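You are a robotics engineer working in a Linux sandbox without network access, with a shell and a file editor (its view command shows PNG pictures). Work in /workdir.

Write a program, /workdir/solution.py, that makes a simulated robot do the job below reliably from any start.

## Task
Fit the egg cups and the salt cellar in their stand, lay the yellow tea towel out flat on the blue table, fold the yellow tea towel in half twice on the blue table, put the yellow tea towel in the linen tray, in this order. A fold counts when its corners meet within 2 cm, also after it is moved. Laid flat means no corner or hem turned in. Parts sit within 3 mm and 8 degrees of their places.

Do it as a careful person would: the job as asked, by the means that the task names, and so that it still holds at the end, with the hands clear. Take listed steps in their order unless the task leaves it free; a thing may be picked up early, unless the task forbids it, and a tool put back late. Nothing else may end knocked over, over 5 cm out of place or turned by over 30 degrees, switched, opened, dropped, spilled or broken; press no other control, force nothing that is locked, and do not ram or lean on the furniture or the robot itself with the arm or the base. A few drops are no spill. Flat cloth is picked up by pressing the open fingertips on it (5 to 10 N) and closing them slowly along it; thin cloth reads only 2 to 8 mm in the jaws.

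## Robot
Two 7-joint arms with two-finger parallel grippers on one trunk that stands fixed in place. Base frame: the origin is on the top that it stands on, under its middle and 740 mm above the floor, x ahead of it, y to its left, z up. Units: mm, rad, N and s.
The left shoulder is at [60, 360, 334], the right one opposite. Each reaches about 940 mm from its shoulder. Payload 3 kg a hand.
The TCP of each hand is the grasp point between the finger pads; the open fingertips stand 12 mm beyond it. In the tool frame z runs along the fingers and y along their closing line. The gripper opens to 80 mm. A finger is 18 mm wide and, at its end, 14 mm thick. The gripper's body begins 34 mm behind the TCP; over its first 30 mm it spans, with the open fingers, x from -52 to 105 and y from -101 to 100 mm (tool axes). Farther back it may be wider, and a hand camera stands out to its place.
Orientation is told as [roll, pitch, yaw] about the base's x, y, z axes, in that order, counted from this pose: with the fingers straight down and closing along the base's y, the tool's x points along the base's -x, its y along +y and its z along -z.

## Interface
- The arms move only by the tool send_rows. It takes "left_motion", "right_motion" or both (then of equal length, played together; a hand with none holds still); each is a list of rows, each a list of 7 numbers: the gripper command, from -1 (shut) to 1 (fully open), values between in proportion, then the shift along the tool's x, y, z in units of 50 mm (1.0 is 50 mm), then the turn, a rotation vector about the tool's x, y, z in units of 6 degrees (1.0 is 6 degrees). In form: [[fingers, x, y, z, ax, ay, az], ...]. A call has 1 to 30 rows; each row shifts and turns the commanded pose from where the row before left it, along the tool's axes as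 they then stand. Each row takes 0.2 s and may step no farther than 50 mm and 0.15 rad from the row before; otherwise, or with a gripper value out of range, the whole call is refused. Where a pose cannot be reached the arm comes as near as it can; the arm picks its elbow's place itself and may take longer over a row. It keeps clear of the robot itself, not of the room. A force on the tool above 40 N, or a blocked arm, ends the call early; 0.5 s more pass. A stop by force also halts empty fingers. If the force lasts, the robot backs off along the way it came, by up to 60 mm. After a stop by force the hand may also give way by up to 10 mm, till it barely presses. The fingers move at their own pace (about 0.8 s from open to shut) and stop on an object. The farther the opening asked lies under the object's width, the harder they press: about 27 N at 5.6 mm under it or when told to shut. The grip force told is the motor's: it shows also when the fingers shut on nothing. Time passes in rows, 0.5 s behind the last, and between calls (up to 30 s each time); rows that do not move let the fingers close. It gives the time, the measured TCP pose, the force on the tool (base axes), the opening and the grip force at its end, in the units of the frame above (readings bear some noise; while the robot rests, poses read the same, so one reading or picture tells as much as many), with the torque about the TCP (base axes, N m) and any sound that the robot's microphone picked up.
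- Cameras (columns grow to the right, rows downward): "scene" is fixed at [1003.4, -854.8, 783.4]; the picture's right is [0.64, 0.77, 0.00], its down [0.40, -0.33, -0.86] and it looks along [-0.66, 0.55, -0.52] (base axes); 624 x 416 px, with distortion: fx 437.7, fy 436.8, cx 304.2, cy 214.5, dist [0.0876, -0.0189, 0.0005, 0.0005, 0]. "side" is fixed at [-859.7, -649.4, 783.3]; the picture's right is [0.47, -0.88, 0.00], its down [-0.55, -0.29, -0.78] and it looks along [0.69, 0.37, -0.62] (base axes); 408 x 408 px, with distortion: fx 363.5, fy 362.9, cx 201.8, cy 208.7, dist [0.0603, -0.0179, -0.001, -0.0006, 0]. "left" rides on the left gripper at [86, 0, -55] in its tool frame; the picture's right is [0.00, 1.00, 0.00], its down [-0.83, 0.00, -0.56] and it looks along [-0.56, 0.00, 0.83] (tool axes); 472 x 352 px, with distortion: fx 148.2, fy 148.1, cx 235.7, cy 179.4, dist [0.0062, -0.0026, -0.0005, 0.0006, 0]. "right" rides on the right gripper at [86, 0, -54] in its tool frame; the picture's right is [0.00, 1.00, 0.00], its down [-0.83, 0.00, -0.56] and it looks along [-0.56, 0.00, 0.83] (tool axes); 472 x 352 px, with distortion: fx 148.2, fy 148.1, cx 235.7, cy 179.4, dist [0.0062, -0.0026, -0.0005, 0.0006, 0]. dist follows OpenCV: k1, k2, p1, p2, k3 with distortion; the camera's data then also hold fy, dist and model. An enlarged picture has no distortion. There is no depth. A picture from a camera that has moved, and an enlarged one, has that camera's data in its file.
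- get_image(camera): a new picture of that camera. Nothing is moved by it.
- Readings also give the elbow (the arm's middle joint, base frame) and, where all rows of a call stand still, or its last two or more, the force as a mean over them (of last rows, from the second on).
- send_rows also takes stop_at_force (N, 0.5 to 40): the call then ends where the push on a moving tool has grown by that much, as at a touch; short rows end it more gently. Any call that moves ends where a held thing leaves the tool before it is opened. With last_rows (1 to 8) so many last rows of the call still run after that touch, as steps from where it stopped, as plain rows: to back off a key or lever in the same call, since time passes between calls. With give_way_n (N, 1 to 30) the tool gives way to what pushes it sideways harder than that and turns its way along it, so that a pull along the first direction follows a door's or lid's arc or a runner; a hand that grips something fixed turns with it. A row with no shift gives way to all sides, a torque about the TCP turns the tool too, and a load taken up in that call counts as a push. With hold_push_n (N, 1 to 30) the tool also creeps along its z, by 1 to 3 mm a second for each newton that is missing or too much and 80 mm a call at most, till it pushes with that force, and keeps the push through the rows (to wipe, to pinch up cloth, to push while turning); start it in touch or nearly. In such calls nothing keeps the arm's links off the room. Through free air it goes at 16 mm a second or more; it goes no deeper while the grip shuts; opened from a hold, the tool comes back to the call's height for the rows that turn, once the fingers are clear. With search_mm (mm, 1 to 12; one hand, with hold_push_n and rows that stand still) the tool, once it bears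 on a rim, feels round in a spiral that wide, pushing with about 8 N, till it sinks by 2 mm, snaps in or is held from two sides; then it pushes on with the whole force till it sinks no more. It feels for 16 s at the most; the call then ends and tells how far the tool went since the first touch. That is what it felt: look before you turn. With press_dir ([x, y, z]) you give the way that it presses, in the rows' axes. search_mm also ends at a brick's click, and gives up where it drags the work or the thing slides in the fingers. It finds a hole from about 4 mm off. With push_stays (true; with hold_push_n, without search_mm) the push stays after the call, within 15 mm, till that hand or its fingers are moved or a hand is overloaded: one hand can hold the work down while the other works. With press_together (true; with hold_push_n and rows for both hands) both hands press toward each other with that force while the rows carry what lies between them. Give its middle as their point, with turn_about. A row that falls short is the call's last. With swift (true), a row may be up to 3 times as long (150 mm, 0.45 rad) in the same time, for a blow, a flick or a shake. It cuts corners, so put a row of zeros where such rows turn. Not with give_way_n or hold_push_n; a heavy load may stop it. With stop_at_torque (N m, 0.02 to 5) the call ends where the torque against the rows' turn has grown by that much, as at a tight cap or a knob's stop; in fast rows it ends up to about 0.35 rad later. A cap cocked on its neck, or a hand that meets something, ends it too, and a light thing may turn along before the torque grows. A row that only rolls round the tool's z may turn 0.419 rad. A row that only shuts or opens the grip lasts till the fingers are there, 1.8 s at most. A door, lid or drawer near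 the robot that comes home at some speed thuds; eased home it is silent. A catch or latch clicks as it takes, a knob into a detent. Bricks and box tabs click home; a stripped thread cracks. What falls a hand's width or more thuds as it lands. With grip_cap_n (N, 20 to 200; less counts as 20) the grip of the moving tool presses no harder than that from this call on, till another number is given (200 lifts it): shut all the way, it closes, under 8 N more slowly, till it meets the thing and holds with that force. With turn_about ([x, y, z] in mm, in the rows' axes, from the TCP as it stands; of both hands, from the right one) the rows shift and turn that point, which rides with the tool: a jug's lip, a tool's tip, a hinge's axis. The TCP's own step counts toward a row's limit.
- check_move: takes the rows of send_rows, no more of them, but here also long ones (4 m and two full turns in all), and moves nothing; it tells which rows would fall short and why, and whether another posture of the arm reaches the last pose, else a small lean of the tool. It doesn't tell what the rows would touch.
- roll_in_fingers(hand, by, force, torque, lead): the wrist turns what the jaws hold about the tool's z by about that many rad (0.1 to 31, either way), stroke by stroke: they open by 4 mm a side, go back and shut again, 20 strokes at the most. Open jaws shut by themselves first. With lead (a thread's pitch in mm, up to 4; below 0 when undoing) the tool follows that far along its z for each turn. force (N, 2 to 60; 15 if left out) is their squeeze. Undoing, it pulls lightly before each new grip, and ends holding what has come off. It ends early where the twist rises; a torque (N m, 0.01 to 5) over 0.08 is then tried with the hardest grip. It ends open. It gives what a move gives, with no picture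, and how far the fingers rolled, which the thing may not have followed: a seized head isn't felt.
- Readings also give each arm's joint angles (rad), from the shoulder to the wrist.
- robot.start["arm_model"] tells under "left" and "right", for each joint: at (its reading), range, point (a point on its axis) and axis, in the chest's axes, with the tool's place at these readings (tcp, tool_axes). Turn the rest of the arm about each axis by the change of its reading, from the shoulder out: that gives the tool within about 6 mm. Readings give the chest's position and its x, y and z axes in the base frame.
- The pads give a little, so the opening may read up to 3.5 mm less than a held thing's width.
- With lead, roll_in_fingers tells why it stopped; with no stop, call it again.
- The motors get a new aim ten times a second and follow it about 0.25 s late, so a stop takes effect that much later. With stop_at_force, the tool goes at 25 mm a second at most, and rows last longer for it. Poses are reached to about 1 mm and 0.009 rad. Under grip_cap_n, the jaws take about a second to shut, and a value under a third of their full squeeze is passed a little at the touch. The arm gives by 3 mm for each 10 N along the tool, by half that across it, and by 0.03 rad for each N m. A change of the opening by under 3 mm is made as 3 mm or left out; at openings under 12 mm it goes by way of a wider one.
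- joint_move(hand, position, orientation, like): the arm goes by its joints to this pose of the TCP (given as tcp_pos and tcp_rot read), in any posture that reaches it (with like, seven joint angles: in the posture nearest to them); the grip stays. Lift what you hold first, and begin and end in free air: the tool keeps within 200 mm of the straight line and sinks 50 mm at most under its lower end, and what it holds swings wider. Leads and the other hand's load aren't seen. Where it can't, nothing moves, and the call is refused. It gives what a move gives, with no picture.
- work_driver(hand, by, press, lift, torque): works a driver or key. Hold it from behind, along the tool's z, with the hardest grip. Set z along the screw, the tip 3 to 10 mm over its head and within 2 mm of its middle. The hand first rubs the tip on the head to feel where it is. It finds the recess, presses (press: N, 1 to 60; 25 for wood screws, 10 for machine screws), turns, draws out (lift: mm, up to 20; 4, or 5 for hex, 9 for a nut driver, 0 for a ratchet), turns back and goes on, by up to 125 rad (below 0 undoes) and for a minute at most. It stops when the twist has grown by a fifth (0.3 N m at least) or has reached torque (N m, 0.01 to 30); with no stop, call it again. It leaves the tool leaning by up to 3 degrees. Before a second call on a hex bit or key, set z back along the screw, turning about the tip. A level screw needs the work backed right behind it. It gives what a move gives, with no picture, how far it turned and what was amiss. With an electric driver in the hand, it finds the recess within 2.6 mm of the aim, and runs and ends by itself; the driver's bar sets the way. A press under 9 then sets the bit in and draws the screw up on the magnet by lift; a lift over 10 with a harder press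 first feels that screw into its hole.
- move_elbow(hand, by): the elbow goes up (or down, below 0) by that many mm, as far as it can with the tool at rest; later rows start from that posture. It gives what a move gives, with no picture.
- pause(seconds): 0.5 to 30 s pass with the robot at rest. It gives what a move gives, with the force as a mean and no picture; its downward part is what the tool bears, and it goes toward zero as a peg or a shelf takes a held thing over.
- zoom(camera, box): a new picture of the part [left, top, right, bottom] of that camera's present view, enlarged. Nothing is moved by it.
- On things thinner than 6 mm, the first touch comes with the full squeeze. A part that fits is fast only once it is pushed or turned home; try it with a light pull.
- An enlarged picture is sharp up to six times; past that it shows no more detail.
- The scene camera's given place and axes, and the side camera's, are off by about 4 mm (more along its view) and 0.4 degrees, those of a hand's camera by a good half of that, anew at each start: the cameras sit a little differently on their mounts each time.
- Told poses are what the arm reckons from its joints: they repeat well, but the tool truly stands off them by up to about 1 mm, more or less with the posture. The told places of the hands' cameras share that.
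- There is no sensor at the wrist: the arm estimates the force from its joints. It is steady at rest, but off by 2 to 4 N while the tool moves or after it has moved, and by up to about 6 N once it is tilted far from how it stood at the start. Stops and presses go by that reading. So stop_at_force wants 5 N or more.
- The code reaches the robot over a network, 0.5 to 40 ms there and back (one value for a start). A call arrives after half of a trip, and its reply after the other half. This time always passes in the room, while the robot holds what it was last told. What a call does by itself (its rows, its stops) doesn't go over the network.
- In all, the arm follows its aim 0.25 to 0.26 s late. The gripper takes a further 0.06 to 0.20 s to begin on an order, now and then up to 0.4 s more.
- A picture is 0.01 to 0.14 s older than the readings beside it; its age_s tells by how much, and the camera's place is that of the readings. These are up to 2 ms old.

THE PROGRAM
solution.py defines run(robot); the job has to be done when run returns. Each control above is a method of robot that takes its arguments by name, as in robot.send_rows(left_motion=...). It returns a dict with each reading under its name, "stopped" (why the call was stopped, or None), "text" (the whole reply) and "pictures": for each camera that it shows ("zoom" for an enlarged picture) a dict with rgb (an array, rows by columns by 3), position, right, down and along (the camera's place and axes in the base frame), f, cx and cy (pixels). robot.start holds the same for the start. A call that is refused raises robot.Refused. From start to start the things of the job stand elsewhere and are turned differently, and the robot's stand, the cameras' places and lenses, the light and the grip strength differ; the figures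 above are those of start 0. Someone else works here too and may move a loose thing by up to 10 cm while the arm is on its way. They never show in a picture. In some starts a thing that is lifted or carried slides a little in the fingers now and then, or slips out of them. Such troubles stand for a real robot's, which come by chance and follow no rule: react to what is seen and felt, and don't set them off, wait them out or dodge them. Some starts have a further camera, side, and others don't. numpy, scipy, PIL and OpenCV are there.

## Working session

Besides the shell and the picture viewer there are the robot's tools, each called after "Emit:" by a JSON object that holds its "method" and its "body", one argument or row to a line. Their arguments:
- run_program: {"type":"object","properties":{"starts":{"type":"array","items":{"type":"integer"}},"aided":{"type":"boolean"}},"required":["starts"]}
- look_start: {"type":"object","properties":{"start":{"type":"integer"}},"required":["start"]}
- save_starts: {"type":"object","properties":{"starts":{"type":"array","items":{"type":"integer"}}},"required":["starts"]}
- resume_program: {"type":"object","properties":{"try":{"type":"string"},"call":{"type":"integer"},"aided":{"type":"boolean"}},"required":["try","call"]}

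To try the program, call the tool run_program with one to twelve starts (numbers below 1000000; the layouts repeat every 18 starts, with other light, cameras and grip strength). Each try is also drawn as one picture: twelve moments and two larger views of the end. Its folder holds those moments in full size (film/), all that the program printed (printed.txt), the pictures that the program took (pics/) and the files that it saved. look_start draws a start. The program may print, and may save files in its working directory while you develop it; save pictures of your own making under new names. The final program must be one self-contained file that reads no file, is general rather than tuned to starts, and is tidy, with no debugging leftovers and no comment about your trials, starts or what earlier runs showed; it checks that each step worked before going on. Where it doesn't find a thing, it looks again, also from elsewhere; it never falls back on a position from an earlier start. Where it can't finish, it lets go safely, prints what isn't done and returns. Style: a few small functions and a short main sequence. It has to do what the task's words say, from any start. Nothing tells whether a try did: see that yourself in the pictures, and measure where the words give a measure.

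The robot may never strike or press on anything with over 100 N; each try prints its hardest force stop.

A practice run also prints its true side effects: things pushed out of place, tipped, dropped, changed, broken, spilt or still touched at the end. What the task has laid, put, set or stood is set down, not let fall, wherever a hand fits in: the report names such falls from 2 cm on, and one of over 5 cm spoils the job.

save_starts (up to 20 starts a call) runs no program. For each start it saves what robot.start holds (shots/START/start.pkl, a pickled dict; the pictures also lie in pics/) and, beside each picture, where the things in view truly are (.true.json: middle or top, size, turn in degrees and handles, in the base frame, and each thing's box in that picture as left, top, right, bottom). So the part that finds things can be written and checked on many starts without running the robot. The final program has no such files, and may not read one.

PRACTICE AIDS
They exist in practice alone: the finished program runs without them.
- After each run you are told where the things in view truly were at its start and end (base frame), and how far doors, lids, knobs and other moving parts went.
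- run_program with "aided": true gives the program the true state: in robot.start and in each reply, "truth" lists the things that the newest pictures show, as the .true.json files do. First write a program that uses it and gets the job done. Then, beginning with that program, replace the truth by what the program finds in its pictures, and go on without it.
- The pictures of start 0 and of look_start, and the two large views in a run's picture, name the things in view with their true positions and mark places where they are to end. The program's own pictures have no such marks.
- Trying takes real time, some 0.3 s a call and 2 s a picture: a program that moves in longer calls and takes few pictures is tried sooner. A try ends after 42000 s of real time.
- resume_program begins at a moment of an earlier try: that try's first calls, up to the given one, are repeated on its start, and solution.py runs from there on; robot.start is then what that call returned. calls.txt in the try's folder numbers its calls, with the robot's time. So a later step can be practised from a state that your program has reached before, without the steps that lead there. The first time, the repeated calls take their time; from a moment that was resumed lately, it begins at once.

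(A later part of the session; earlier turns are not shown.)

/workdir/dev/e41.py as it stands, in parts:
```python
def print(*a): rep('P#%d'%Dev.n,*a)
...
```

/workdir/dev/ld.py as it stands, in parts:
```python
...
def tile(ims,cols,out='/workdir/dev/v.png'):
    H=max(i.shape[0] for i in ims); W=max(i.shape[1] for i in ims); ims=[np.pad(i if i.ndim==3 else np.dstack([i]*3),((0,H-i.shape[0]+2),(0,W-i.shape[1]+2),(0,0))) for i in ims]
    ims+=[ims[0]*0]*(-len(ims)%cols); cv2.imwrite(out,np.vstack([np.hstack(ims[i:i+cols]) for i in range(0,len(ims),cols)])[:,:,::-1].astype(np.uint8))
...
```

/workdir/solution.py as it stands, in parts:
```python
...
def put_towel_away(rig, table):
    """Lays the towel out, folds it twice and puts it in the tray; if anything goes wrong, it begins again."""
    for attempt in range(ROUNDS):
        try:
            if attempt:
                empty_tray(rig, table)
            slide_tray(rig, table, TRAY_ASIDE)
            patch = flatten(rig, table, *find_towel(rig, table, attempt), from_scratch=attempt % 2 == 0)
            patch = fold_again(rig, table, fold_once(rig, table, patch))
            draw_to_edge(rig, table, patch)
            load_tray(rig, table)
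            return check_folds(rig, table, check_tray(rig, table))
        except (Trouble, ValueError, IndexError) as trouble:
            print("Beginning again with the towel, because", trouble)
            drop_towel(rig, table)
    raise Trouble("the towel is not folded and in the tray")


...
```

Emit:
{"method": "run_program", "body": {
  "starts": [282,284,261,300,298,291,289,295,286,287],
  "aided": true
}}

```text
start 282: the program ran to its end; ended at 944 s after 481 calls; force stops 0; side effects: none; picture: runs/100_start282/film.png
truly, at the start (base frame, mm): egg cup stand middle [220.0, -279.0, 8.0], turned 60.0 degrees; banded egg cup middle [34.0, -93.0, 26.0], turned 39.0 degrees; banded egg cup middle [209.0, -93.0, 26.0], turned -24.0 degrees; banded egg cup middle [92.0, -166.0, 26.0], turned 179.0 degrees; banded egg cup middle [84.0, 71.0, 26.0], turned 58.0 degrees; blue salt cellar middle [267.0, -131.0, 35.0], turned 145.0 degrees; yellow tea towel middle [-384.0, -439.0, 23.0], its own corners [[-229.0, -394.0, 1.0], [-332.0, -426.0, 1.0], [-415.0, -410.0, 33.0], [-363.0, -575.0, 1.0]], 21% lying open; blue table top [290.0, 205.0, 0.0], turned -135.0 degrees; linen tray inside top [583.0, 343.0, 5.0], turned -126.0 degrees
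truly, at the end (base frame, mm): egg cup stand middle [252.0, -261.0, 8.0], turned 60.0 degrees; banded egg cup middle [238.0, -206.0, 34.0], turned -36.0 degrees; banded egg cup middle [199.0, -275.0, 34.0], turned 96.0 degrees; banded egg cup middle [268.0, -316.0, 34.0], turned 164.0 degrees; banded egg cup middle [307.0, -245.0, 34.0], turned 134.0 degrees; blue salt cellar middle [253.0, -261.0, 43.0], turned -144.0 degrees; yellow tea towel middle [370.0, 277.0, 8.0], its own corners [[336.0, 129.0, 9.0], [344.0, 136.0, 12.0], [345.0, 132.0, 10.0], [339.0, 131.0, 10.0]], 25% lying open; blue table top [290.0, 205.0, 0.0], turned -135.0 degrees; linen tray inside top [363.0, 278.0, 5.0], turned -45.0 degrees; linen tray middle [363.0, 278.0, 15.0], turned 135.0 degrees

start 284: the program ran to its end; ended at 723 s after 446 calls; force stops 2, the hardest at 62 N; side effects: none; picture: runs/100_start284/film.png
truly, at the start (base frame, mm): egg cup stand middle [163.0, -253.0, 8.0], turned -125.0 degrees; banded egg cup middle [288.0, -32.0, 26.0], turned -55.0 degrees; banded egg cup middle [89.0, -93.0, 26.0], turned -158.0 degrees; banded egg cup middle [394.0, -46.0, 26.0], turned 6.0 degrees; banded egg cup middle [182.0, -29.0, 26.0], turned 96.0 degrees; blue salt cellar middle [267.0, -172.0, 35.0], turned -117.0 degrees; yellow tea towel middle [-315.0, -339.0, 22.0], its own corners [[-151.0, -333.0, 1.0], [-260.0, -350.0, 1.0], [-354.0, -285.0, 61.0], [-396.0, -459.0, 1.0]], 27% lying open; linen tray inside top [599.0, 414.0, 5.0], turned -135.0 degrees
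truly, at the end (base frame, mm): egg cup stand middle [181.0, -217.0, 8.0], turned -125.0 degrees; banded egg cup middle [172.0, -161.0, 34.0], turned -40.0 degrees; banded egg cup middle [125.0, -227.0, 34.0], turned -68.0 degrees; banded egg cup middle [237.0, -208.0, 34.0], turned -39.0 degrees; banded egg cup middle [190.0, -273.0, 34.0], turned 171.0 degrees; blue salt cellar middle [182.0, -217.0, 43.0], turned 17.0 degrees; yellow tea towel middle [354.0, 275.0, 8.0], its own corners [[318.0, 131.0, 10.0], [322.0, 133.0, 6.0], [322.0, 128.0, 8.0], [323.0, 129.0, 9.0]], 25% lying open; blue table top [290.0, 205.0, 0.0], turned -135.0 degrees; linen tray inside top [359.0, 269.0, 5.0], turned -44.0 degrees; linen tray middle [359.0, 269.0, 15.0], turned 136.0 degrees

start 261: the program ran to its end; ended at 1081 s after 610 calls; force stops 1, the hardest at 49 N; side effects: none; picture: runs/100_start261/film.png
truly, at the start (base frame, mm): egg cup stand middle [226.0, -262.0, 8.0], turned 65.0 degrees; banded egg cup middle [-103.0, -71.0, 26.0], turned -86.0 degrees; banded egg cup middle [-5.0, -174.0, 26.0], turned -15.0 degrees; banded egg cup middle [138.0, -152.0, 26.0], turned 92.0 degrees; banded egg cup middle [101.0, 13.0, 26.0], turned 77.0 degrees; blue salt cellar middle [296.0, -56.0, 35.0], turned -157.0 degrees; yellow tea towel middle [-413.0, -345.0, 20.0], its own corners [[-268.0, -322.0, 1.0], [-377.0, -367.0, 2.0], [-463.0, -297.0, 53.0], [-428.0, -497.0, 1.0]], 23% lying open; blue table top [290.0, 205.0, 0.0], turned -135.0 degrees; linen tray inside top [723.0, 412.0, 5.0], turned -130.0 degrees
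truly, at the end (base frame, mm): egg cup stand middle [242.0, -253.0, 8.0], turned 70.0 degrees; banded egg cup middle [294.0, -230.0, 34.0], turned -7.0 degrees; banded egg cup middle [266.0, -304.0, 34.0], turned -59.0 degrees; banded egg cup middle [191.0, -277.0, 34.0], turned 152.0 degrees; banded egg cup middle [218.0, -202.0, 34.0], turned -6.0 degrees; blue salt cellar middle [242.0, -252.0, 43.0], turned 67.0 degrees; yellow tea towel middle [362.0, 280.0, 8.0], its own corners [[334.0, 132.0, 6.0], [333.0, 142.0, 17.0], [336.0, 134.0, 9.0], [338.0, 132.0, 7.0]], 26% lying open; blue table top [290.0, 205.0, 0.0], turned -135.0 degrees; linen tray inside top [365.0, 279.0, 5.0], turned -45.0 degrees; linen tray middle [365.0, 279.0, 15.0], turned 135.0 degrees

start 300: the program ran to its end; ended at 1025 s after 600 calls; force stops 0; side effects: none; picture: runs/100_start300/film.png
truly, at the start (base frame, mm): egg cup stand middle [220.0, -279.0, 8.0], turned 60.0 degrees; banded egg cup middle [34.0, -93.0, 26.0], turned 39.0 degrees; banded egg cup middle [209.0, -93.0, 26.0], turned -24.0 degrees; banded egg cup middle [92.0, -166.0, 26.0], turned 179.0 degrees; banded egg cup middle [84.0, 71.0, 26.0], turned 58.0 degrees; blue salt cellar middle [267.0, -131.0, 35.0], turned 145.0 degrees; yellow tea towel middle [-384.0, -439.0, 23.0], its own corners [[-229.0, -394.0, 1.0], [-332.0, -426.0, 1.0], [-415.0, -410.0, 33.0], [-363.0, -575.0, 1.0]], 21% lying open; blue table top [290.0, 205.0, 0.0], turned -135.0 degrees; linen tray inside top [583.0, 343.0, 5.0], turned -126.0 degrees
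truly, at the end (base frame, mm): egg cup stand middle [252.0, -260.0, 8.0], turned 60.0 degrees; banded egg cup middle [236.0, -206.0, 34.0], turned 99.0 degrees; banded egg cup middle [198.0, -276.0, 34.0], turned 66.0 degrees; banded egg cup middle [266.0, -315.0, 34.0], turned 131.0 degrees; banded egg cup middle [306.0, -246.0, 34.0], turned 27.0 degrees; blue salt cellar middle [251.0, -260.0, 43.0], turned 160.0 degrees; yellow tea towel middle [360.0, 274.0, 8.0], its own corners [[338.0, 126.0, 6.0], [338.0, 131.0, 15.0], [343.0, 130.0, 11.0], [340.0, 126.0, 7.0]], 26% lying open; blue table top [290.0, 205.0, 0.0], turned -135.0 degrees; linen tray inside top [360.0, 279.0, 5.0], turned -45.0 degrees; linen tray middle [360.0, 279.0, 15.0], turned 135.0 degrees

start 298: the program ran to its end; ended at 900 s after 525 calls; force stops 0; side effects: none; picture: runs/100_start298/film.png
truly, at the start (base frame, mm): egg cup stand middle [160.0, -250.0, 8.0], turned 47.0 degrees; banded egg cup middle [-108.0, -133.0, 26.0], turned 114.0 degrees; banded egg cup middle [86.0, -160.0, 26.0], turned 95.0 degrees; banded egg cup middle [428.0, -80.0, 26.0], turned 52.0 degrees; banded egg cup middle [191.0, -75.0, 26.0], turned -9.0 degrees; blue salt cellar middle [294.0, -83.0, 35.0], turned 135.0 degrees; yellow tea towel middle [-357.0, -312.0, 21.0], its own corners [[-200.0, -310.0, 1.0], [-322.0, -307.0, 1.0], [-404.0, -232.0, 22.0], [-388.0, -346.0, 19.0]], 23% lying open; blue table top [290.0, 205.0, 0.0], turned -135.0 degrees; linen tray inside top [653.0, 393.0, 5.0], turned -137.0 degrees
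truly, at the end (base frame, mm): egg cup stand middle [185.0, -219.0, 8.0], turned 40.0 degrees; banded egg cup middle [189.0, -163.0, 34.0], turned 24.0 degrees; banded egg cup middle [180.0, -275.0, 34.0], turned 50.0 degrees; banded egg cup middle [242.0, -224.0, 34.0], turned 23.0 degrees; banded egg cup middle [129.0, -213.0, 34.0], turned 53.0 degrees; blue salt cellar middle [186.0, -218.0, 43.0], turned -165.0 degrees; yellow tea towel middle [369.0, 284.0, 8.0], its own corners [[344.0, 138.0, 6.0], [344.0, 145.0, 11.0], [352.0, 138.0, 9.0], [345.0, 134.0, 8.0]], 26% lying open; blue table top [290.0, 205.0, 0.0], turned -135.0 degrees; linen tray inside top [369.0, 285.0, 5.0], turned -45.0 degrees; linen tray middle [369.0, 285.0, 15.0], turned 135.0 degrees

start 291: the program ran to its end; ended at 1297 s after 770 calls; force stops 0; side effects: drying towel is still touched; picture: runs/100_start291/film.png
truly, at the start (base frame, mm): egg cup stand middle [196.0, -264.0, 8.0], turned -122.0 degrees; banded egg cup middle [80.0, -86.0, 26.0], turned -86.0 degrees; banded egg cup middle [395.0, -122.0, 26.0], turned -156.0 degrees; banded egg cup middle [12.0, -182.0, 26.0], turned -101.0 degrees; banded egg cup middle [59.0, 126.0, 26.0], turned -52.0 degrees; blue salt cellar middle [435.0, -20.0, 35.0], turned 14.0 degrees; yellow tea towel middle [-367.0, -291.0, 21.0], its own corners [[-206.0, -278.0, 1.0], [-303.0, -321.0, 1.0], [-397.0, -253.0, 31.0], [-420.0, -398.0, 1.0]], 22% lying open; blue table top [290.0, 205.0, 0.0], turned -135.0 degrees; linen tray inside top [590.0, 429.0, 5.0], turned -141.0 degrees
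truly, at the end (base frame, mm): egg cup stand middle [227.0, -236.0, 8.0], turned -120.0 degrees; banded egg cup middle [240.0, -292.0, 34.0], turned -41.0 degrees; banded egg cup middle [173.0, -251.0, 34.0], turned -67.0 degrees; banded egg cup middle [213.0, -182.0, 34.0], turned -146.0 degrees; banded egg cup middle [282.0, -222.0, 34.0], turned 23.0 degrees; blue salt cellar middle [227.0, -236.0, 43.0], turned -46.0 degrees; yellow tea towel middle [502.0, 151.0, 1.0], its own corners [[558.0, 461.0, 1.0], [800.0, 209.0, 16.0], [442.0, -156.0, 6.0], [198.0, 102.0, 6.0]], 98% lying open; blue table top [290.0, 205.0, 0.0], turned -135.0 degrees; linen tray inside top [779.0, 436.0, 5.0], turned -135.0 degrees; linen tray middle [779.0, 436.0, 15.0], turned 45.0 degrees

start 289: the program ran to its end; ended at 1275 s after 766 calls; force stops 0; side effects: none; picture: runs/100_start289/film.png
truly, at the start (base frame, mm): egg cup stand middle [152.0, -247.0, 8.0], turned 134.0 degrees; banded egg cup middle [134.0, -64.0, 26.0], turned 173.0 degrees; banded egg cup middle [257.0, -70.0, 26.0], turned 146.0 degrees; banded egg cup middle [-112.0, -57.0, 26.0], turned 88.0 degrees; banded egg cup middle [199.0, -130.0, 26.0], turned -33.0 degrees; blue salt cellar middle [321.0, -13.0, 35.0], turned 46.0 degrees; yellow tea towel middle [-373.0, -388.0, 23.0], its own corners [[-220.0, -369.0, 1.0], [-332.0, -409.0, 1.0], [-423.0, -331.0, 35.0], [-418.0, -529.0, 1.0]], 22% lying open; blue table top [290.0, 205.0, 0.0], turned -135.0 degrees; linen tray inside top [610.0, 409.0, 5.0], turned -145.0 degrees
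truly, at the end (base frame, mm): egg cup stand middle [188.0, -225.0, 8.0], turned 134.0 degrees; banded egg cup middle [131.0, -225.0, 34.0], turned -37.0 degrees; banded egg cup middle [186.0, -282.0, 34.0], turned -124.0 degrees; banded egg cup middle [243.0, -226.0, 34.0], turned -92.0 degrees; banded egg cup middle [189.0, -169.0, 34.0], turned -79.0 degrees; blue salt cellar middle [188.0, -225.0, 43.0], turned 91.0 degrees; yellow tea towel middle [354.0, 266.0, 8.0], its own corners [[322.0, 123.0, 17.0], [323.0, 125.0, 8.0], [324.0, 122.0, 14.0], [329.0, 121.0, 16.0]], 26% lying open; blue table top [290.0, 205.0, 0.0], turned -135.0 degrees; linen tray inside top [359.0, 274.0, 5.0], turned -45.0 degrees; linen tray middle [359.0, 274.0, 15.0], turned 135.0 degrees

start 295: the program ran to its end; ended at 709 s after 418 calls; force stops 2, the hardest at 54 N; side effects: none; picture: runs/100_start295/film.png
truly, at the start (base frame, mm): egg cup stand middle [238.0, -251.0, 8.0], turned -89.0 degrees; banded egg cup middle [-16.0, -155.0, 26.0], turned 48.0 degrees; banded egg cup middle [132.0, -134.0, 26.0], turned 50.0 degrees; banded egg cup middle [337.0, -92.0, 26.0], turned -60.0 degrees; banded egg cup middle [78.0, -209.0, 26.0], turned -65.0 degrees; blue salt cellar middle [414.0, -118.0, 35.0], turned 86.0 degrees; yellow tea towel middle [-417.0, -422.0, 23.0], its own corners [[-261.0, -449.0, 1.0], [-377.0, -443.0, 1.0], [-454.0, -329.0, 24.0], [-500.0, -543.0, 1.0]], 25% lying open; blue table top [290.0, 134.0, 0.0], turned -135.0 degrees; linen tray inside top [625.0, 361.0, 5.0], turned -117.0 degrees
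truly, at the end (base frame, mm): egg cup stand middle [245.0, -253.0, 8.0], turned -86.0 degrees; banded egg cup middle [281.0, -211.0, 34.0], turned -177.0 degrees; banded egg cup middle [208.0, -295.0, 34.0], turned 5.0 degrees; banded egg cup middle [288.0, -290.0, 34.0], turned -75.0 degrees; banded egg cup middle [201.0, -215.0, 34.0], turned -48.0 degrees; blue salt cellar middle [244.0, -253.0, 43.0], turned 56.0 degrees; yellow tea towel middle [363.0, 207.0, 8.0], its own corners [[344.0, 67.0, 16.0], [337.0, 63.0, 6.0], [345.0, 56.0, 7.0], [348.0, 59.0, 10.0]], 26% lying open; blue table top [290.0, 134.0, 0.0], turned -135.0 degrees; linen tray inside top [365.0, 208.0, 5.0], turned -45.0 degrees; linen tray middle [365.0, 208.0, 15.0], turned 135.0 degrees

start 286: the program ran to its end; ended at 1267 s after 762 calls; force stops 2, the hardest at 50 N; side effects: drying towel is still touched; picture: runs/100_start286/film.png
truly, at the start (base frame, mm): egg cup stand middle [461.0, -503.0, 8.0], turned 31.0 degrees; banded egg cup middle [311.0, -471.0, 26.0], turned 83.0 degrees; banded egg cup middle [411.0, -274.0, 26.0], turned 111.0 degrees; banded egg cup middle [423.0, -354.0, 26.0], turned 3.0 degrees; banded egg cup middle [283.0, -612.0, 26.0], turned -121.0 degrees; blue salt cellar middle [233.0, -483.0, 35.0], turned 138.0 degrees; yellow tea towel middle [137.0, -923.0, 20.0], its own corners [[226.0, -788.0, 1.0], [184.0, -901.0, 1.0], [105.0, -944.0, 56.0], [217.0, -1034.0, 1.0]], 24% lying open; blue table top [210.0, -100.0, 0.0], turned -90.0 degrees; linen tray inside top [308.0, 264.0, 5.0], turned -93.0 degrees; plastic plant pot middle [-85.0, -910.0, 60.0], turned -90.0 degrees; succulent middle [-85.0, -570.0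, 53.0], turned 160.0 degrees
truly, at the end (base frame, mm): egg cup stand middle [461.0, -504.0, 8.0], turned 31.0 degrees; banded egg cup middle [475.0, -448.0, 34.0], turned -54.0 degrees; banded egg cup middle [515.0, -518.0, 34.0], turned 82.0 degrees; banded egg cup middle [406.0, -490.0, 34.0], turned 4.0 degrees; banded egg cup middle [448.0, -558.0, 34.0], turned -77.0 degrees; blue salt cellar middle [461.0, -504.0, 43.0], turned 139.0 degrees; yellow tea towel middle [329.0, 233.0, 173.0], its own corners [[369.0, 217.0, 264.0], [376.0, 264.0, 177.0], [366.0, 211.0, 1.0], [335.0, 153.0, 1.0]], 11% lying open; blue table top [210.0, -100.0, 0.0], turned -90.0 degrees; linen tray inside top [378.0, 405.0, 5.0], turned -89.0 degrees; linen tray middle [378.0, 405.0, 15.0], turned 91.0 degrees

start 287: the program ran to its end; ended at 723 s after 431 calls; force stops 3, the hardest at 60 N; side effects: none; picture: runs/100_start287/film.png
truly, at the start (base frame, mm): egg cup stand middle [476.0, -464.0, 8.0], turned -90.0 degrees; banded egg cup middle [506.0, -339.0, 26.0], turned -14.0 degrees; banded egg cup middle [367.0, -621.0, 26.0], turned 52.0 degrees; banded egg cup middle [314.0, -390.0, 26.0], turned -150.0 degrees; banded egg cup middle [307.0, -513.0, 26.0], turned 140.0 degrees; blue salt cellar middle [437.0, -288.0, 35.0], turned 122.0 degrees; yellow tea towel middle [177.0, -988.0, 21.0], its own corners [[272.0, -851.0, 1.0], [219.0, -975.0, 1.0], [109.0, -975.0, 14.0], [237.0, -988.0, 6.0]], 19% lying open; blue table top [210.0, -100.0, 0.0], turned -90.0 degrees; linen tray inside top [372.0, 280.0, 5.0], turned -65.0 degrees
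truly, at the end (base frame, mm): egg cup stand middle [476.0, -464.0, 8.0], turned -90.0 degrees; banded egg cup middle [435.0, -425.0, 34.0], turned 1.0 degrees; banded egg cup middle [516.0, -505.0, 34.0], turned 71.0 degrees; banded egg cup middle [517.0, -425.0, 34.0], turned 119.0 degrees; banded egg cup middle [435.0, -504.0, 34.0], turned -40.0 degrees; blue salt cellar middle [476.0, -464.0, 43.0], turned 95.0 degrees; yellow tea towel middle [217.0, -6.0, 9.0], its own corners [[297.0, -128.0, 6.0], [299.0, -128.0, 11.0], [303.0, -127.0, 9.0], [299.0, -127.0, 7.0]], 26% lying open; blue table top [210.0, -100.0, 0.0], turned -90.0 degrees; linen tray inside top [210.0, 2.0, 5.0], turned 0.0 degrees; linen tray middle [210.0, 2.0, 15.0], turned 180.0 degrees
```

```bash
cd /workdir/dev; cat parts/*.py > ../solution.py; for d in ../runs/100_*; do echo "== $d $(grep REAL $d/log.txt)"; grep -E '^(RISE|F2|CHECK|P#|CAP|no trail|DIAG|!|FOLD1)' $d/rep.txt | sed 's/Beginning again with the towel, because//; s/tip off/o/' | tr '\n' ';'; echo; done
```

```text
== ../runs/100_start261 REAL 3284
P#82 Looking again, because the part is not in the fingers;RISE 8.1 [5,-2,-3] true [11] o 1;RISE 3.7 [-1,-3,-5] true [5] o 2;!49 N  #475 pinch_middle;FOLD1 [4,14];RISE 3.9 [3,6,2] true [1,2,6,11] o 0;F2 G17 x[0,1,15,9] y[0,-3,-4,-11] z[1,2,6,11];CHECK G15 x[0,3,0,-8] y[0,3,3,6] z[6,7,9,17];RISE 6.9 [-2,9,3] true [6,7,9,17] o 0;
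== ../runs/100_start282 REAL 2812
RISE 2.0 [-4,-3,-5] true [1] o 4;FOLD1 [6,10];RISE 1.8 [-2,1,-1] true [2,2,4,6] o 2;F2 G14 x[0,4,13,8] y[0,-7,-4,-10] z[2,2,4,6];CHECK G11 x[0,4,1,1] y[0,8,4,11] z[9,10,10,12];RISE 0.7 [-2,-2,-2] true [9,10,10,12] o 0;
== ../runs/100_start284 REAL 2608
RISE 0.0 [4,4,6] true [1] o 1;!62 N  #320 pinch_middle;!57 N  #321 pinch_middle;FOLD1 [2,3];RISE 0.0 [-1,2,4] true [1,3,15,20] o 3;F2 G21 x[0,4,10,8] y[0,2,-6,-6] z[1,3,15,20];CHECK G6 x[0,3,4,-1] y[0,-4,-2,-4] z[6,8,9,10];RISE 0.4 [-1,1,1] true [6,8,9,10] o 4;
== ../runs/100_start286 REAL 5193
P#10 Looking again, because the part is not in the fingers;no trail;P#256  the towel hangs twisted;RISE 10.6 [9,-1,-2] true [12] o 2;!44 N  #526 pinch_corners;RISE 1.1 [-1,0,-1] true [1] o 0;!50 N  #569 pinch_middle;FOLD1 [9,14];RISE 1.5 [-2,0,-1] true [4,4,7,9] o 6;F2 G15 x[0,11,4,-2] y[0,9,-4,4] z[4,4,7,9];CHECK G37 x[0,-31,-17,-33] y[0,-13,-2,-14] z[6,7,12,13];P#677  the folds have not held;CAP;
== ../runs/100_start287 REAL 2462
P#26 Looking again, because an egg cup is no longer where it was;P#86 Looking again, because the part is not in the fingers;!40 N  #177 fetch_towel;RISE 0.9 [-7,-6,-7] true [1] o 6;!60 N  #313 pinch_middle;!46 N  #314 pinch_middle;FOLD1 [2,8];RISE 1.3 [2,4,3] true [1,3,4,7] o 2;F2 G10 x[0,2,8,5] y[0,-6,1,-6] z[1,3,4,7];CHECK G7 x[0,2,6,2] y[0,1,1,0] z[6,7,9,11];RISE 1.8 [2,4,2] true [6,7,9,11] o 2;
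== ../runs/100_start289 REAL 4596
RISE 8.9 [7,0,-2] true [18] o 4;DIAG r;RISE 8.1 [7,0,-1] true [13] o 3;RISE 2.4 [2,0,0] true [4] o 1;FOLD1 [2,3];RISE 6.2 [6,1,0] true [8,9,12,16] o 2;F2 G10 x[0,2,6,6] y[0,-2,3,-1] z[8,9,12,16];CHECK G11 x[0,3,7,1] y[0,-1,1,-2] z[8,14,16,17];RISE 8.2 [7,5,-2] true [8,14,16,17] o 2;
== ../runs/100_start291 REAL 4923
DIAG r;RISE 1.7 [-3,-1,-2] true [1] o 3;FOLD1 [7,11];RISE 1.6 [1,4,3] true [1,2,3,4] o 2;F2 G13 x[0,-6,1,-11] y[0,6,-1,3] z[1,2,3,4];CHECK G16 x[0,5,11,11] y[0,1,10,11] z[6,7,8,10];P#562  the folds have not held;CAP;
== ../runs/100_start295 REAL 2396
P#23 Looking again, because the part is not in the fingers;RISE 0.0 [3,3,4] true [1] o 1;!50 N  #302 pinch_middle;!54 N  #304 pinch_middle;FOLD1 [5,10];RISE 6.5 [9,4,2] true [1,1,3,12] o 2;F2 G15 x[0,13,0,3] y[0,3,10,1] z[1,1,3,12];CHECK G14 x[0,11,11,2] y[0,1,5,8] z[6,7,10,16];RISE 4.3 [6,3,2] true [6,7,10,16] o 2;
== ../runs/100_start298 REAL 3566
no trail;P#248  the towel hangs twisted;RISE 1.3 [-2,0,-1] true [1] o 2;FOLD1 [7,7];RISE 1.1 [-4,1,0] true [1,3,4,6] o 0;F2 G13 x[0,4,8,7] y[0,-3,1,-10] z[1,3,4,6];CHECK G11 x[0,4,6,-5] y[0,-2,6,5] z[6,8,9,11];RISE 0.0 [-6,-1,0] true [6,8,9,11] o 1;
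== ../runs/100_start300 REAL 4071
P#53 Looking again, because an egg cup is no longer where it was;RISE 2.2 [-1,1,-1] true [1] o 2;FOLD1 [7,17];F2 G48 x[0,3,-1,3] y[0,-6,-31,-31] z[1,4,33,37];P#350  the towel slipped out of the fingers;RISE 2.2 [-1,1,-1] true [2] o 4;FOLD1 [2,11];RISE 2.7 [-1,3,0] true [1,2,5,9] o 3;F2 G11 x[0,0,1,-4] y[0,3,-3,-4] z[1,2,5,9];CHECK G10 x[0,1,1,-4] y[0,1,6,4] z[6,7,11,15];RISE 1.6 [2,1,1] true [6,7,11,15] o 2;
```

```bash
cd /workdir/dev; for s in 286 291; do echo == $s; sed -n '/^tray/,$p' ../runs/100_start$s/rep.txt | grep -v '^e[0-9]' | sed 's/ off\[[^]]*\]//' | tr '\n' ';'; echo; done; grep -h '^intray' ../runs/100_*/rep.txt; grep -h '^DR' ../runs/100_*/rep.txt
```

```text
== 286
tray #146 [182,510,0];pfet r3.1/36;sv#180 A0.23;ptip l2.4/27;ptip r11.9/37;span 554;ptip lX;ptip l2.2/16;span 496;no trail;P#256 Beginning again with the towel, because the towel hangs twisted;tray #268 [182,510,0];sv#274 A0.24;ptip l4.4/30;ptip r3.5/27;span 476;sv#319 A0.34;ptip l2.6/25;ptip r2.6/41;span 498;sv#358 A0.54;ptip l2.4/41;ptip r2.6/41;span 488;sv#401 A0.61;ptip l2.4/29;ptip r2.6/26;span 580;ptip l2.6/33;span 479;out;F#474 z[1,-58,-64,13] tip[4,3,4,8] m9 ;in;F#484 z[1,1,12,9] tip[3,6,6,4] m8 FLAT;cam [1.9,0.4] [-0.6,-1.4];ramp;ramp;F#513 z[1,1,12,9] tip[3,6,5,6] m7 FLAT;RISE 10.6 [9,-1,-2] true [12] tip off 2;!44 N  #526 pinch_corners;pcor l2.2/31 r2.0/39;span 466;out;F#546 z[13,-55,-34,1] tip[8,4,2,3] m4 ;in;F#556 z[13,8,1,1] tip[6,5,3,3] m6 FLAT;RISE 1.1 [-1,0,-1] true [1] tip off 0;!50 N  #569 pinch_middle;pmid l2.4/41 r2.4/41;sv#586 A0.50 [361,255,365,233] m6;FOLD1 [9,14];ptak l2.2/42;grips 2.2 3.5;sv#618 A0.27 [188,262,180,261] m5;RISE 1.5 [-2,0,-1] true [4,4,7,9] tip off 6;F2 G15 x[0,11,4,-2] y[0,9,-4,4] z[4,4,7,9];tray #642 [2,101,89];sv#647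 A0.24 [190,234,187,215] m6;DR G18 x[0,-10,-11,-4] y[0,-15,-7,-16] z[1,4,6,6] [[136,187],[162,-1]];ptak l3.3/41;grips 3.3 4.0;LD G37 x[0,-31,-17,-33] y[0,-13,-2,-14] z[6,7,12,13];intray [194,255,182,260] m7 curl[3,3,5,12] [-142,-94] [126,103];CHECK G37 x[0,-31,-17,-33] y[0,-13,-2,-14] z[6,7,12,13];P#677 Beginning again with the towel, because the folds have not held;intray [194,255,182,260] m7 curl[6,3,5,11] [-142,-92] [126,103];pemp l2.2/20;tray #709 [172,510,1];sv#715 A0.20;ptip l2.4/32;sv#745 A0.25;ptip l3.3/12;CAP;EXC #760 KeyError('cap') ['run', 'put_towel_away', 'put_towel_away', 'g', 'flatten', 'g', 'hold_corners', 'find_tail', 'g', 'survey', 'go', 'move', 'dc', 'capped'];
== 291
tray #155 [184,509,1];pfet r3.3/39;sv#193 A0.22;ptip l1.8/40;ptip r2.4/30;span 580;ptip r2.1/40;span 473;out;F#261 z[3,-66,-66,1] tip[6,12,3,5] m27 ;in;F#269 z[3,20,1,3] tip[3,3,5,3] m27 ;cam [-2.3,-0.6] [-0.9,1.0];pcor l13.2/39 r1.8/39;span 428;out;F#303 z[2,-66,-29,14] tip[4,2,3,8] m27 ;in;F#311 z[1,2,4,13] tip[6,1,3,7] m27 ;DIAG r;pcor r2.4/29;pcor l3.3/39;span 580;ptip l2.4/39;span 496;out;F#373 z[1,-68,-48,12] tip[3,4,4,6] m5 ;in;F#382 z[1,1,1,12] tip[1,5,2,8] m6 ;ramp;ramp;F#399 z[1,1,1,11] tip[2,5,2,8] m7 ;pcor l2.4/30 r2.1/39;span 455;out;F#427 z[5,-55,-48,6] tip[3,3,0,4] m4 ;in;F#435 z[4,8,1,7] tip[4,3,7,3] m7 FLAT;RISE 1.7 [-3,-1,-2] true [1] tip off 3;pmid l2.4/39 r2.4/29;sv#462 A0.51 [364,257,367,231] m6;FOLD1 [7,11];ptak l2.1/39;grips 2.1 2.7;sv#498 A0.25 [177,257,180,250] m2;RISE 1.6 [1,4,3] true [1,2,3,4] tip off 2;F2 G13 x[0,-6,1,-11] y[0,6,-1,3] z[1,2,3,4];tray #523 [0,101,90];sv#529 A0.24 [177,242,185,223] m8;DR G13 x[0,-5,1,-11] y[0,5,-1,1] z[1,2,3,4] [[129,169],[161,-5]];ptak l3.6/39;grips 3.6 6.6;LD G16 x[0,5,11,11] y[0,1,10,11] z[6,7,8,10];intray [185,255,182,257] m2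 curl[5,3,1,9] [-138,-89] [126,100];CHECK G16 x[0,5,11,11] y[0,1,10,11] z[6,7,8,10];P#562 Beginning again with the towel, because the folds have not held;intray [185,255,183,257] m2 curl[5,4,2,8] [-138,-89] [126,100];pemp l3.9/40;tray #602 [185,511,0];sv#607 A0.14;ptip lX;ptip l3.3/40;sv#647 A0.17;ptip l2.4/40;ptip r3.3/14;span 546;sv#684 A0.61;ptip l2.4/27;ptip r2.7/27;span 579;ptip l3.0/37;span 475;out;F#757 z[1,-65,-68,18] tip[1,2,3,8] m3 ;CAP;EXC #760 KeyError('cap') ['run', 'put_towel_away', 'put_towel_away', 'g', 'flatten', 'smooth_out', 'g', 'stroke', 'rise', 'move', 'dc', 'capped'];
intray [182,256,181,258] m1 curl[2,5,4,3] [-136,-83] [130,106]
intray [179,253,178,257] m2 curl[2,10,3,7] [-126,-88] [136,96]
intray [175,256,178,256] m2 curl[4,3,2,3] [-131,-77] [130,108]
intray [194,255,182,260] m7 curl[3,3,5,12] [-142,-94] [126,103]
intray [194,255,182,260] m7 curl[6,3,5,11] [-142,-92] [126,103]
intray [184,257,182,260] m3 curl[4,2,6,4] [-144,-90] [122,96]
intray [181,256,182,258] m2 curl[1,5,6,3] [-140,-89] [120,100]
intray [185,255,182,257] m2 curl[5,3,1,9] [-138,-89] [126,100]
intray [185,255,183,257] m2 curl[5,4,2,8] [-138,-89] [126,100]
intray [183,252,177,254] m2 curl[2,2,3,1] [-134,-88] [132,104]
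intray [181,256,181,258] m1 curl[1,6,3,2] [-132,-88] [134,102]
intray [178,253,179,255] m1 curl[2,2,3,2] [-138,-89] [130,103]
DR G16 x[0,2,16,10] y[0,-2,-1,-8] z[1,2,5,10] [[136,170],[163,-2]]
DR G15 x[0,5,14,9] y[0,-6,-1,-8] z[1,2,4,6] [[134,177],[161,8]]
DR G21 x[0,4,13,15] y[0,2,-3,-5] z[1,2,13,15] [[140,170],[165,0]]
DR G18 x[0,-10,-11,-4] y[0,-15,-7,-16] z[1,4,6,6] [[136,187],[162,-1]]
DR G10 x[0,2,8,5] y[0,-5,2,-6] z[1,3,4,7] [[134,170],[161,-2]]
DR G12 x[0,1,6,8] y[0,-1,3,0] z[8,9,12,16] [[128,164],[156,-10]]
DR G13 x[0,-5,1,-11] y[0,5,-1,1] z[1,2,3,4] [[129,169],[161,-5]]
DR G18 x[0,13,-1,12] y[0,3,9,-4] z[1,1,3,7] [[132,217],[161,45]]
DR G13 x[0,5,9,8] y[0,-2,2,-9] z[1,2,4,5] [[140,179],[166,5]]
DR G12 x[0,1,1,1] y[0,4,-3,-6] z[1,2,5,9] [[129,165],[161,-8]]
```

```bash
cd /workdir/dev; cat parts/a_motion.py; python3 - <<'EOF'
from ld import *
ims=[]
for s in (286,298):
    fs=sorted(glob.glob('../runs/100_start%d/s*_trails_*.png'%s),key=lambda f:int(f.split('/s')[-1].split('_')[0]))
    print(fs[:2]); ims+=[cv2.imread(f)[:,:,::-1] for f in fs[:2]]
tile(ims,2)
EOF
```

```text
import contextlib
import dataclasses
import itertools

import cv2
import numpy as np
from scipy import ndimage, optimize
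from scipy.spatial.transform import Rotation

HANDS = ("left", "right")
OTHER = {"left": "right", "right": "left"}
SHOULDER = {"left": np.array([60.0, 360.0, 334.0]), "right": np.array([60.0, -360.0, 334.0])}
SIDE = {"left": 1.0, "right": -1.0}
DOWN = np.diag([-1.0, 1.0, -1.0])
UP = np.array([0.0, 0.0, 1.0])
QUARTERS = np.array([(-1, 1), (1, 1), (1, -1), (-1, -1)], float)
RANDOM = np.random.default_rng(0)


class Trouble(Exception):
    """A step did not work."""


# ---------------------------------------------------------------- geometry

def unit(v):
    v = np.asarray(v, float)
    return v / np.maximum(np.linalg.norm(v, axis=-1, keepdims=True), 1e-9)


def length(v):
    return np.linalg.norm(v, axis=-1)


def heading(angle):
    return np.stack([np.cos(angle), np.sin(angle)], -1)


def angle_of(v):
    return np.arctan2(v[..., 1], v[..., 0])


def across(v):
    """The vector turned a quarter turn to the left."""
    return np.stack([-v[..., 1], v[..., 0]], -1)


def lifted(xy, z=0.0):
    xy = np.asarray(xy, float)
    return np.concatenate([xy, np.broadcast_to(np.asarray(z, float)[..., None], xy[..., :1].shape)], -1)


def turned(v, angle):
    return np.asarray(v, float) @ np.array([heading(angle), across(heading(angle))])


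def lattice(low, high, step):
    return np.dstack(np.meshgrid(*[np.arange(a, b, step) for a, b in zip(low, high)], indexing="ij"))


def wrap(angle, near=0.0, period=2 * np.pi):
    return (angle - near + period / 2) % period + near - period / 2


def pose(xy, z, yaw, lean=(0.0, 0.0)):
    """A hand's pose: the TCP, the heading of its camera, and the way its fingers lean (rad)."""
    return np.array([xy[0], xy[1], z, yaw, lean[0], lean[1]], float)


def shifted(p, dx=0.0, dy=0.0, dz=0.0):
    return p + np.array([dx, dy, dz, 0.0, 0.0, 0.0])


def axes_of(p):
    """The tool's axes, as columns, of one pose or of several."""
    _, _, _, yaw, lean_x, lean_y = np.reshape(p, (-1, 6)).T
    turn = Rotation.from_rotvec(np.c_[lean_y, -lean_x, 0 * yaw]) * Rotation.from_rotvec(yaw[:, None] * UP)
    return (turn.as_matrix() @ DOWN).reshape(*np.shape(p)[:-1], 3, 3)


def bearing(hand, xy):
    """The direction of a point as seen from an arm's foot."""
    return wrap(angle_of(np.asarray(xy)[..., :2] - SHOULDER[hand][:2]), -0.7)


def wrist_yaw(hand, xy, yaw):
    """The yaw, give or take whole turns, that lies within the wrist's range at that point."""
    return wrap(yaw, bearing(hand, xy) - 0.785 * SIDE[hand])


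# ---------------------------------------------------------------- the robot

class Rig:
    """The robot, with the poses and openings that its hands were last told."""

    def __init__(self, robot):
        self.robot = robot
        self.state = robot.start
        self.aim = {h: self.measured(h, bearing(h, self.state[h + "_tcp_pos"]) - 0.785 * SIDE[h]) for h in HANDS}
        self.opening = {h: min(self.width(h), 80.0) if self.width(h) > 15 else 0.0 for h in HANDS}
        self.camera_error = {h: np.zeros(2) for h in HANDS}
        self.last_posture = {}

    def call(self, name, **arguments):
        try:
            reply = getattr(self.robot, name)(**arguments)
        except self.robot.Refused as refusal:
            raise Trouble(f"{name} was refused: {refusal}") from refusal
        if "left_tcp_pos" in reply:
            self.state = reply
        return reply

    def measured(self, hand, near=None):
        axes = Rotation.from_euler("xyz", self.state[hand + "_tcp_rot"]).as_matrix() @ DOWN
        lean = unit(axes[:2, 2]) * np.arctan2(length(axes[:2, 2]), -axes[2, 2])
        twist = axes_of(pose((0, 0), 0, 0, lean)).T @ axes
        yaw = wrap(np.arctan2(twist[0, 1], twist[0, 0]), self.aim[hand][3] if near is None else near)
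        return np.array([*self.state[hand + "_tcp_pos"], yaw, *lean])

    def width(self, hand):
        return self.state[hand + "_width"]

    def force(self, hand):
        return np.array(self.state[hand + "_wrist_force"])

    def holds(self, hand, force=1.0):
        return self.opening[hand] == 0 and self.width(hand) > 1.2 and self.state[hand + "_grip_force"] > force

    def track(self, paths, step, turn=0.14):
        """The poses, one for each row, by which the hands go through their paths in step with each other."""
        track = {h: [self.aim[h]] for h in paths}
        for goals in zip(*paths.values()):
            legs = {h: g - track[h][-1] for h, g in zip(paths, goals)}
            count = max(max(length(d[:3]) / step, length(d[3:]) / turn) for d in legs.values())
            shares = np.linspace(0, 1, max(1, int(np.ceil(count - 1e-6))) + 1)[1:, None]
            for h, d in legs.items():
                track[h] += list(track[h][-1] + shares * d)
        return {h: np.array(poses[1:]) for h, poses in track.items()}

    def rows(self, track):
        rows = {}
        for h, poses in track.items():
            poses = np.vstack([self.aim[h], poses])
            axes = axes_of(poses)
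            back = axes[:-1].transpose(0, 2, 1)
            shifts = (back @ np.diff(poses[:, :3], axis=0)[..., None])[..., 0] / 50
            turns = Rotation.from_matrix(back @ axes[1:]).as_rotvec() / np.radians(6)
            rows[h + "_motion"] = np.c_[np.full(len(shifts), self.opening[h] / 40 - 1), shifts, turns].tolist()
        return rows

    def misses(self, track):
        """How far the hands are from each row of a track."""
        return np.max([length(poses[:, :3] - self.state[h + "_tcp_pos"]) for h, poses in track.items()], axis=0)

    def move(self, paths, step=48.0, **options):
        """Takes each hand through its list of poses. Tells why it stopped early, else None."""
        track = self.track(paths, step)
        for first in range(0, len(self.misses(track)), 30):
            part = {h: poses[first:first + 30] for h, poses in track.items()}
            reply = self.call("send_rows", **self.rows(part), **options)
            allowed = 2.5 if any("short" in key or "reach" in key for key in reply) else 9.0
            why = reply["stopped"] or ("a row fell short" if self.misses(part)[-1] > allowed else None)
            for h, poses in part.items():
                self.aim[h] = self.measured(h, (self.aim[h][3] + poses[-1, 3]) / 2) if why else poses[-1]
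            if why:
                return why
        return None

    def go(self, paths, step=48.0):
        """Like move, but sees to it that the hands arrive."""
        track = self.track(paths, step)
        for _ in range(5):
            why = self.move(track, step)
            rising = all(poses[-1, 2] > self.aim[h][2] + 5 for h, poses in track.items())
            if why and "short" not in why and "left the tool" not in why and not ("force" in why and rising):
                raise Trouble(why)
            misses = self.misses(track)
            if misses[-1] < 4:
                return
            self.aim.update({h: self.measured(h) for h in track})
            track = {h: poses[min(misses.argmin() + 1, len(poses) - 1):] for h, poses in track.items()}
        raise Trouble("a hand cannot get to its place")

    def shift(self, hands, dx=0.0, dy=0.0, dz=0.0, step=48.0):
        self.go({h: [shifted(self.aim[h], dx, dy, dz)] for h in hands}, step)

    def rise(self, hands, dz, step=14.0):
        """Lifts hands off what they pressed on; that may take more than one try."""
        goals = {h: [shifted(self.aim[h], dz=dz)] for h in hands}
        if self.move(goals, step) and self.move(goals, step):
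            self.go(goals, step)

    def given(self, hand):
        return self.measured(hand)[2] - self.aim[hand][2]

    def come_down(self, poses):
        """Brings hands to poses in free air, and reckons their heights from where they then truly stand."""
        self.go({h: [p] for h, p in poses.items()}, step=20.0)
        self.aim.update({h: shifted(self.aim[h], dz=self.given(h)) for h in poses})

    def press(self, depths):
        """Lowers hands in small steps, till the arms give by that much; each millimetre is about 2 N."""
        wanted = {h: depth * (1 - length(self.aim[h][4:]) / 2) + np.clip(self.given(h), -1.0, 0.8) for h, depth in depths.items()}
        most = {h: self.force(h)[2] + 1 + 2 * depth for h, depth in depths.items()}
        for _ in range(12):
            steps = {h: np.clip(wanted[h] - self.given(h), 0, 1.5 - length(self.aim[h][4:])) * (self.force(h)[2] < most[h]) for h in depths}
            if max(steps.values()) < 0.4:
                break
            if why := self.move({h: [shifted(self.aim[h], dz=-d)] for h, d in steps.items()}, 0.4):
                return why
        return None

    def raise_elbows(self, hands=HANDS):
        """Brings back up the elbows that have swung out to a side."""
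        for h in hands:
            elbow = (self.state[h + "_elbow"] - SHOULDER[h])[:2]
            if abs(across(heading(bearing(h, self.aim[h]))) @ elbow) > 35:
                self.call("move_elbow", hand=h, by=200)

    def jaws(self, openings, drift=None):
        """Takes the fingers through lists of openings; the hands drift by so much for each millimetre of these."""
        rows = {h: [] for h in openings}
        for h, widths in openings.items():
            for width in widths:
                shift = drift[h] * (width - self.opening[h]) if drift else np.zeros(3)
                rows[h].append([float(width) / 40 - 1, *(shift @ axes_of(self.aim[h]) / 50).tolist(), 0, 0, 0])
                self.opening[h], self.aim[h] = float(width), shifted(self.aim[h], *shift)
        why = self.call("send_rows", **{h + "_motion": r for h, r in rows.items()})["stopped"]
        if why:
            self.aim.update({h: self.measured(h) for h in rows})
            self.opening.update({h: min(self.width(h), 80.0) for h in rows if self.state[h + "_grip_force"] < 2})
        return why

    def can(self, paths):
        try:
            return "short" not in self.call("check_move", **self.rows(self.track(paths, 400.0, 1.2)))["text"]
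        except Trouble:
            return False

    def grip(self, hands, opening):
        return self.jaws({h: [opening] for h in hands})
['../runs/100_start286/s43_trails_l.png', '../runs/100_start286/s61_trails_l.png']
['../runs/100_start298/s40_trails_l.png', '../runs/100_start298/s41_trails_r.png']
```

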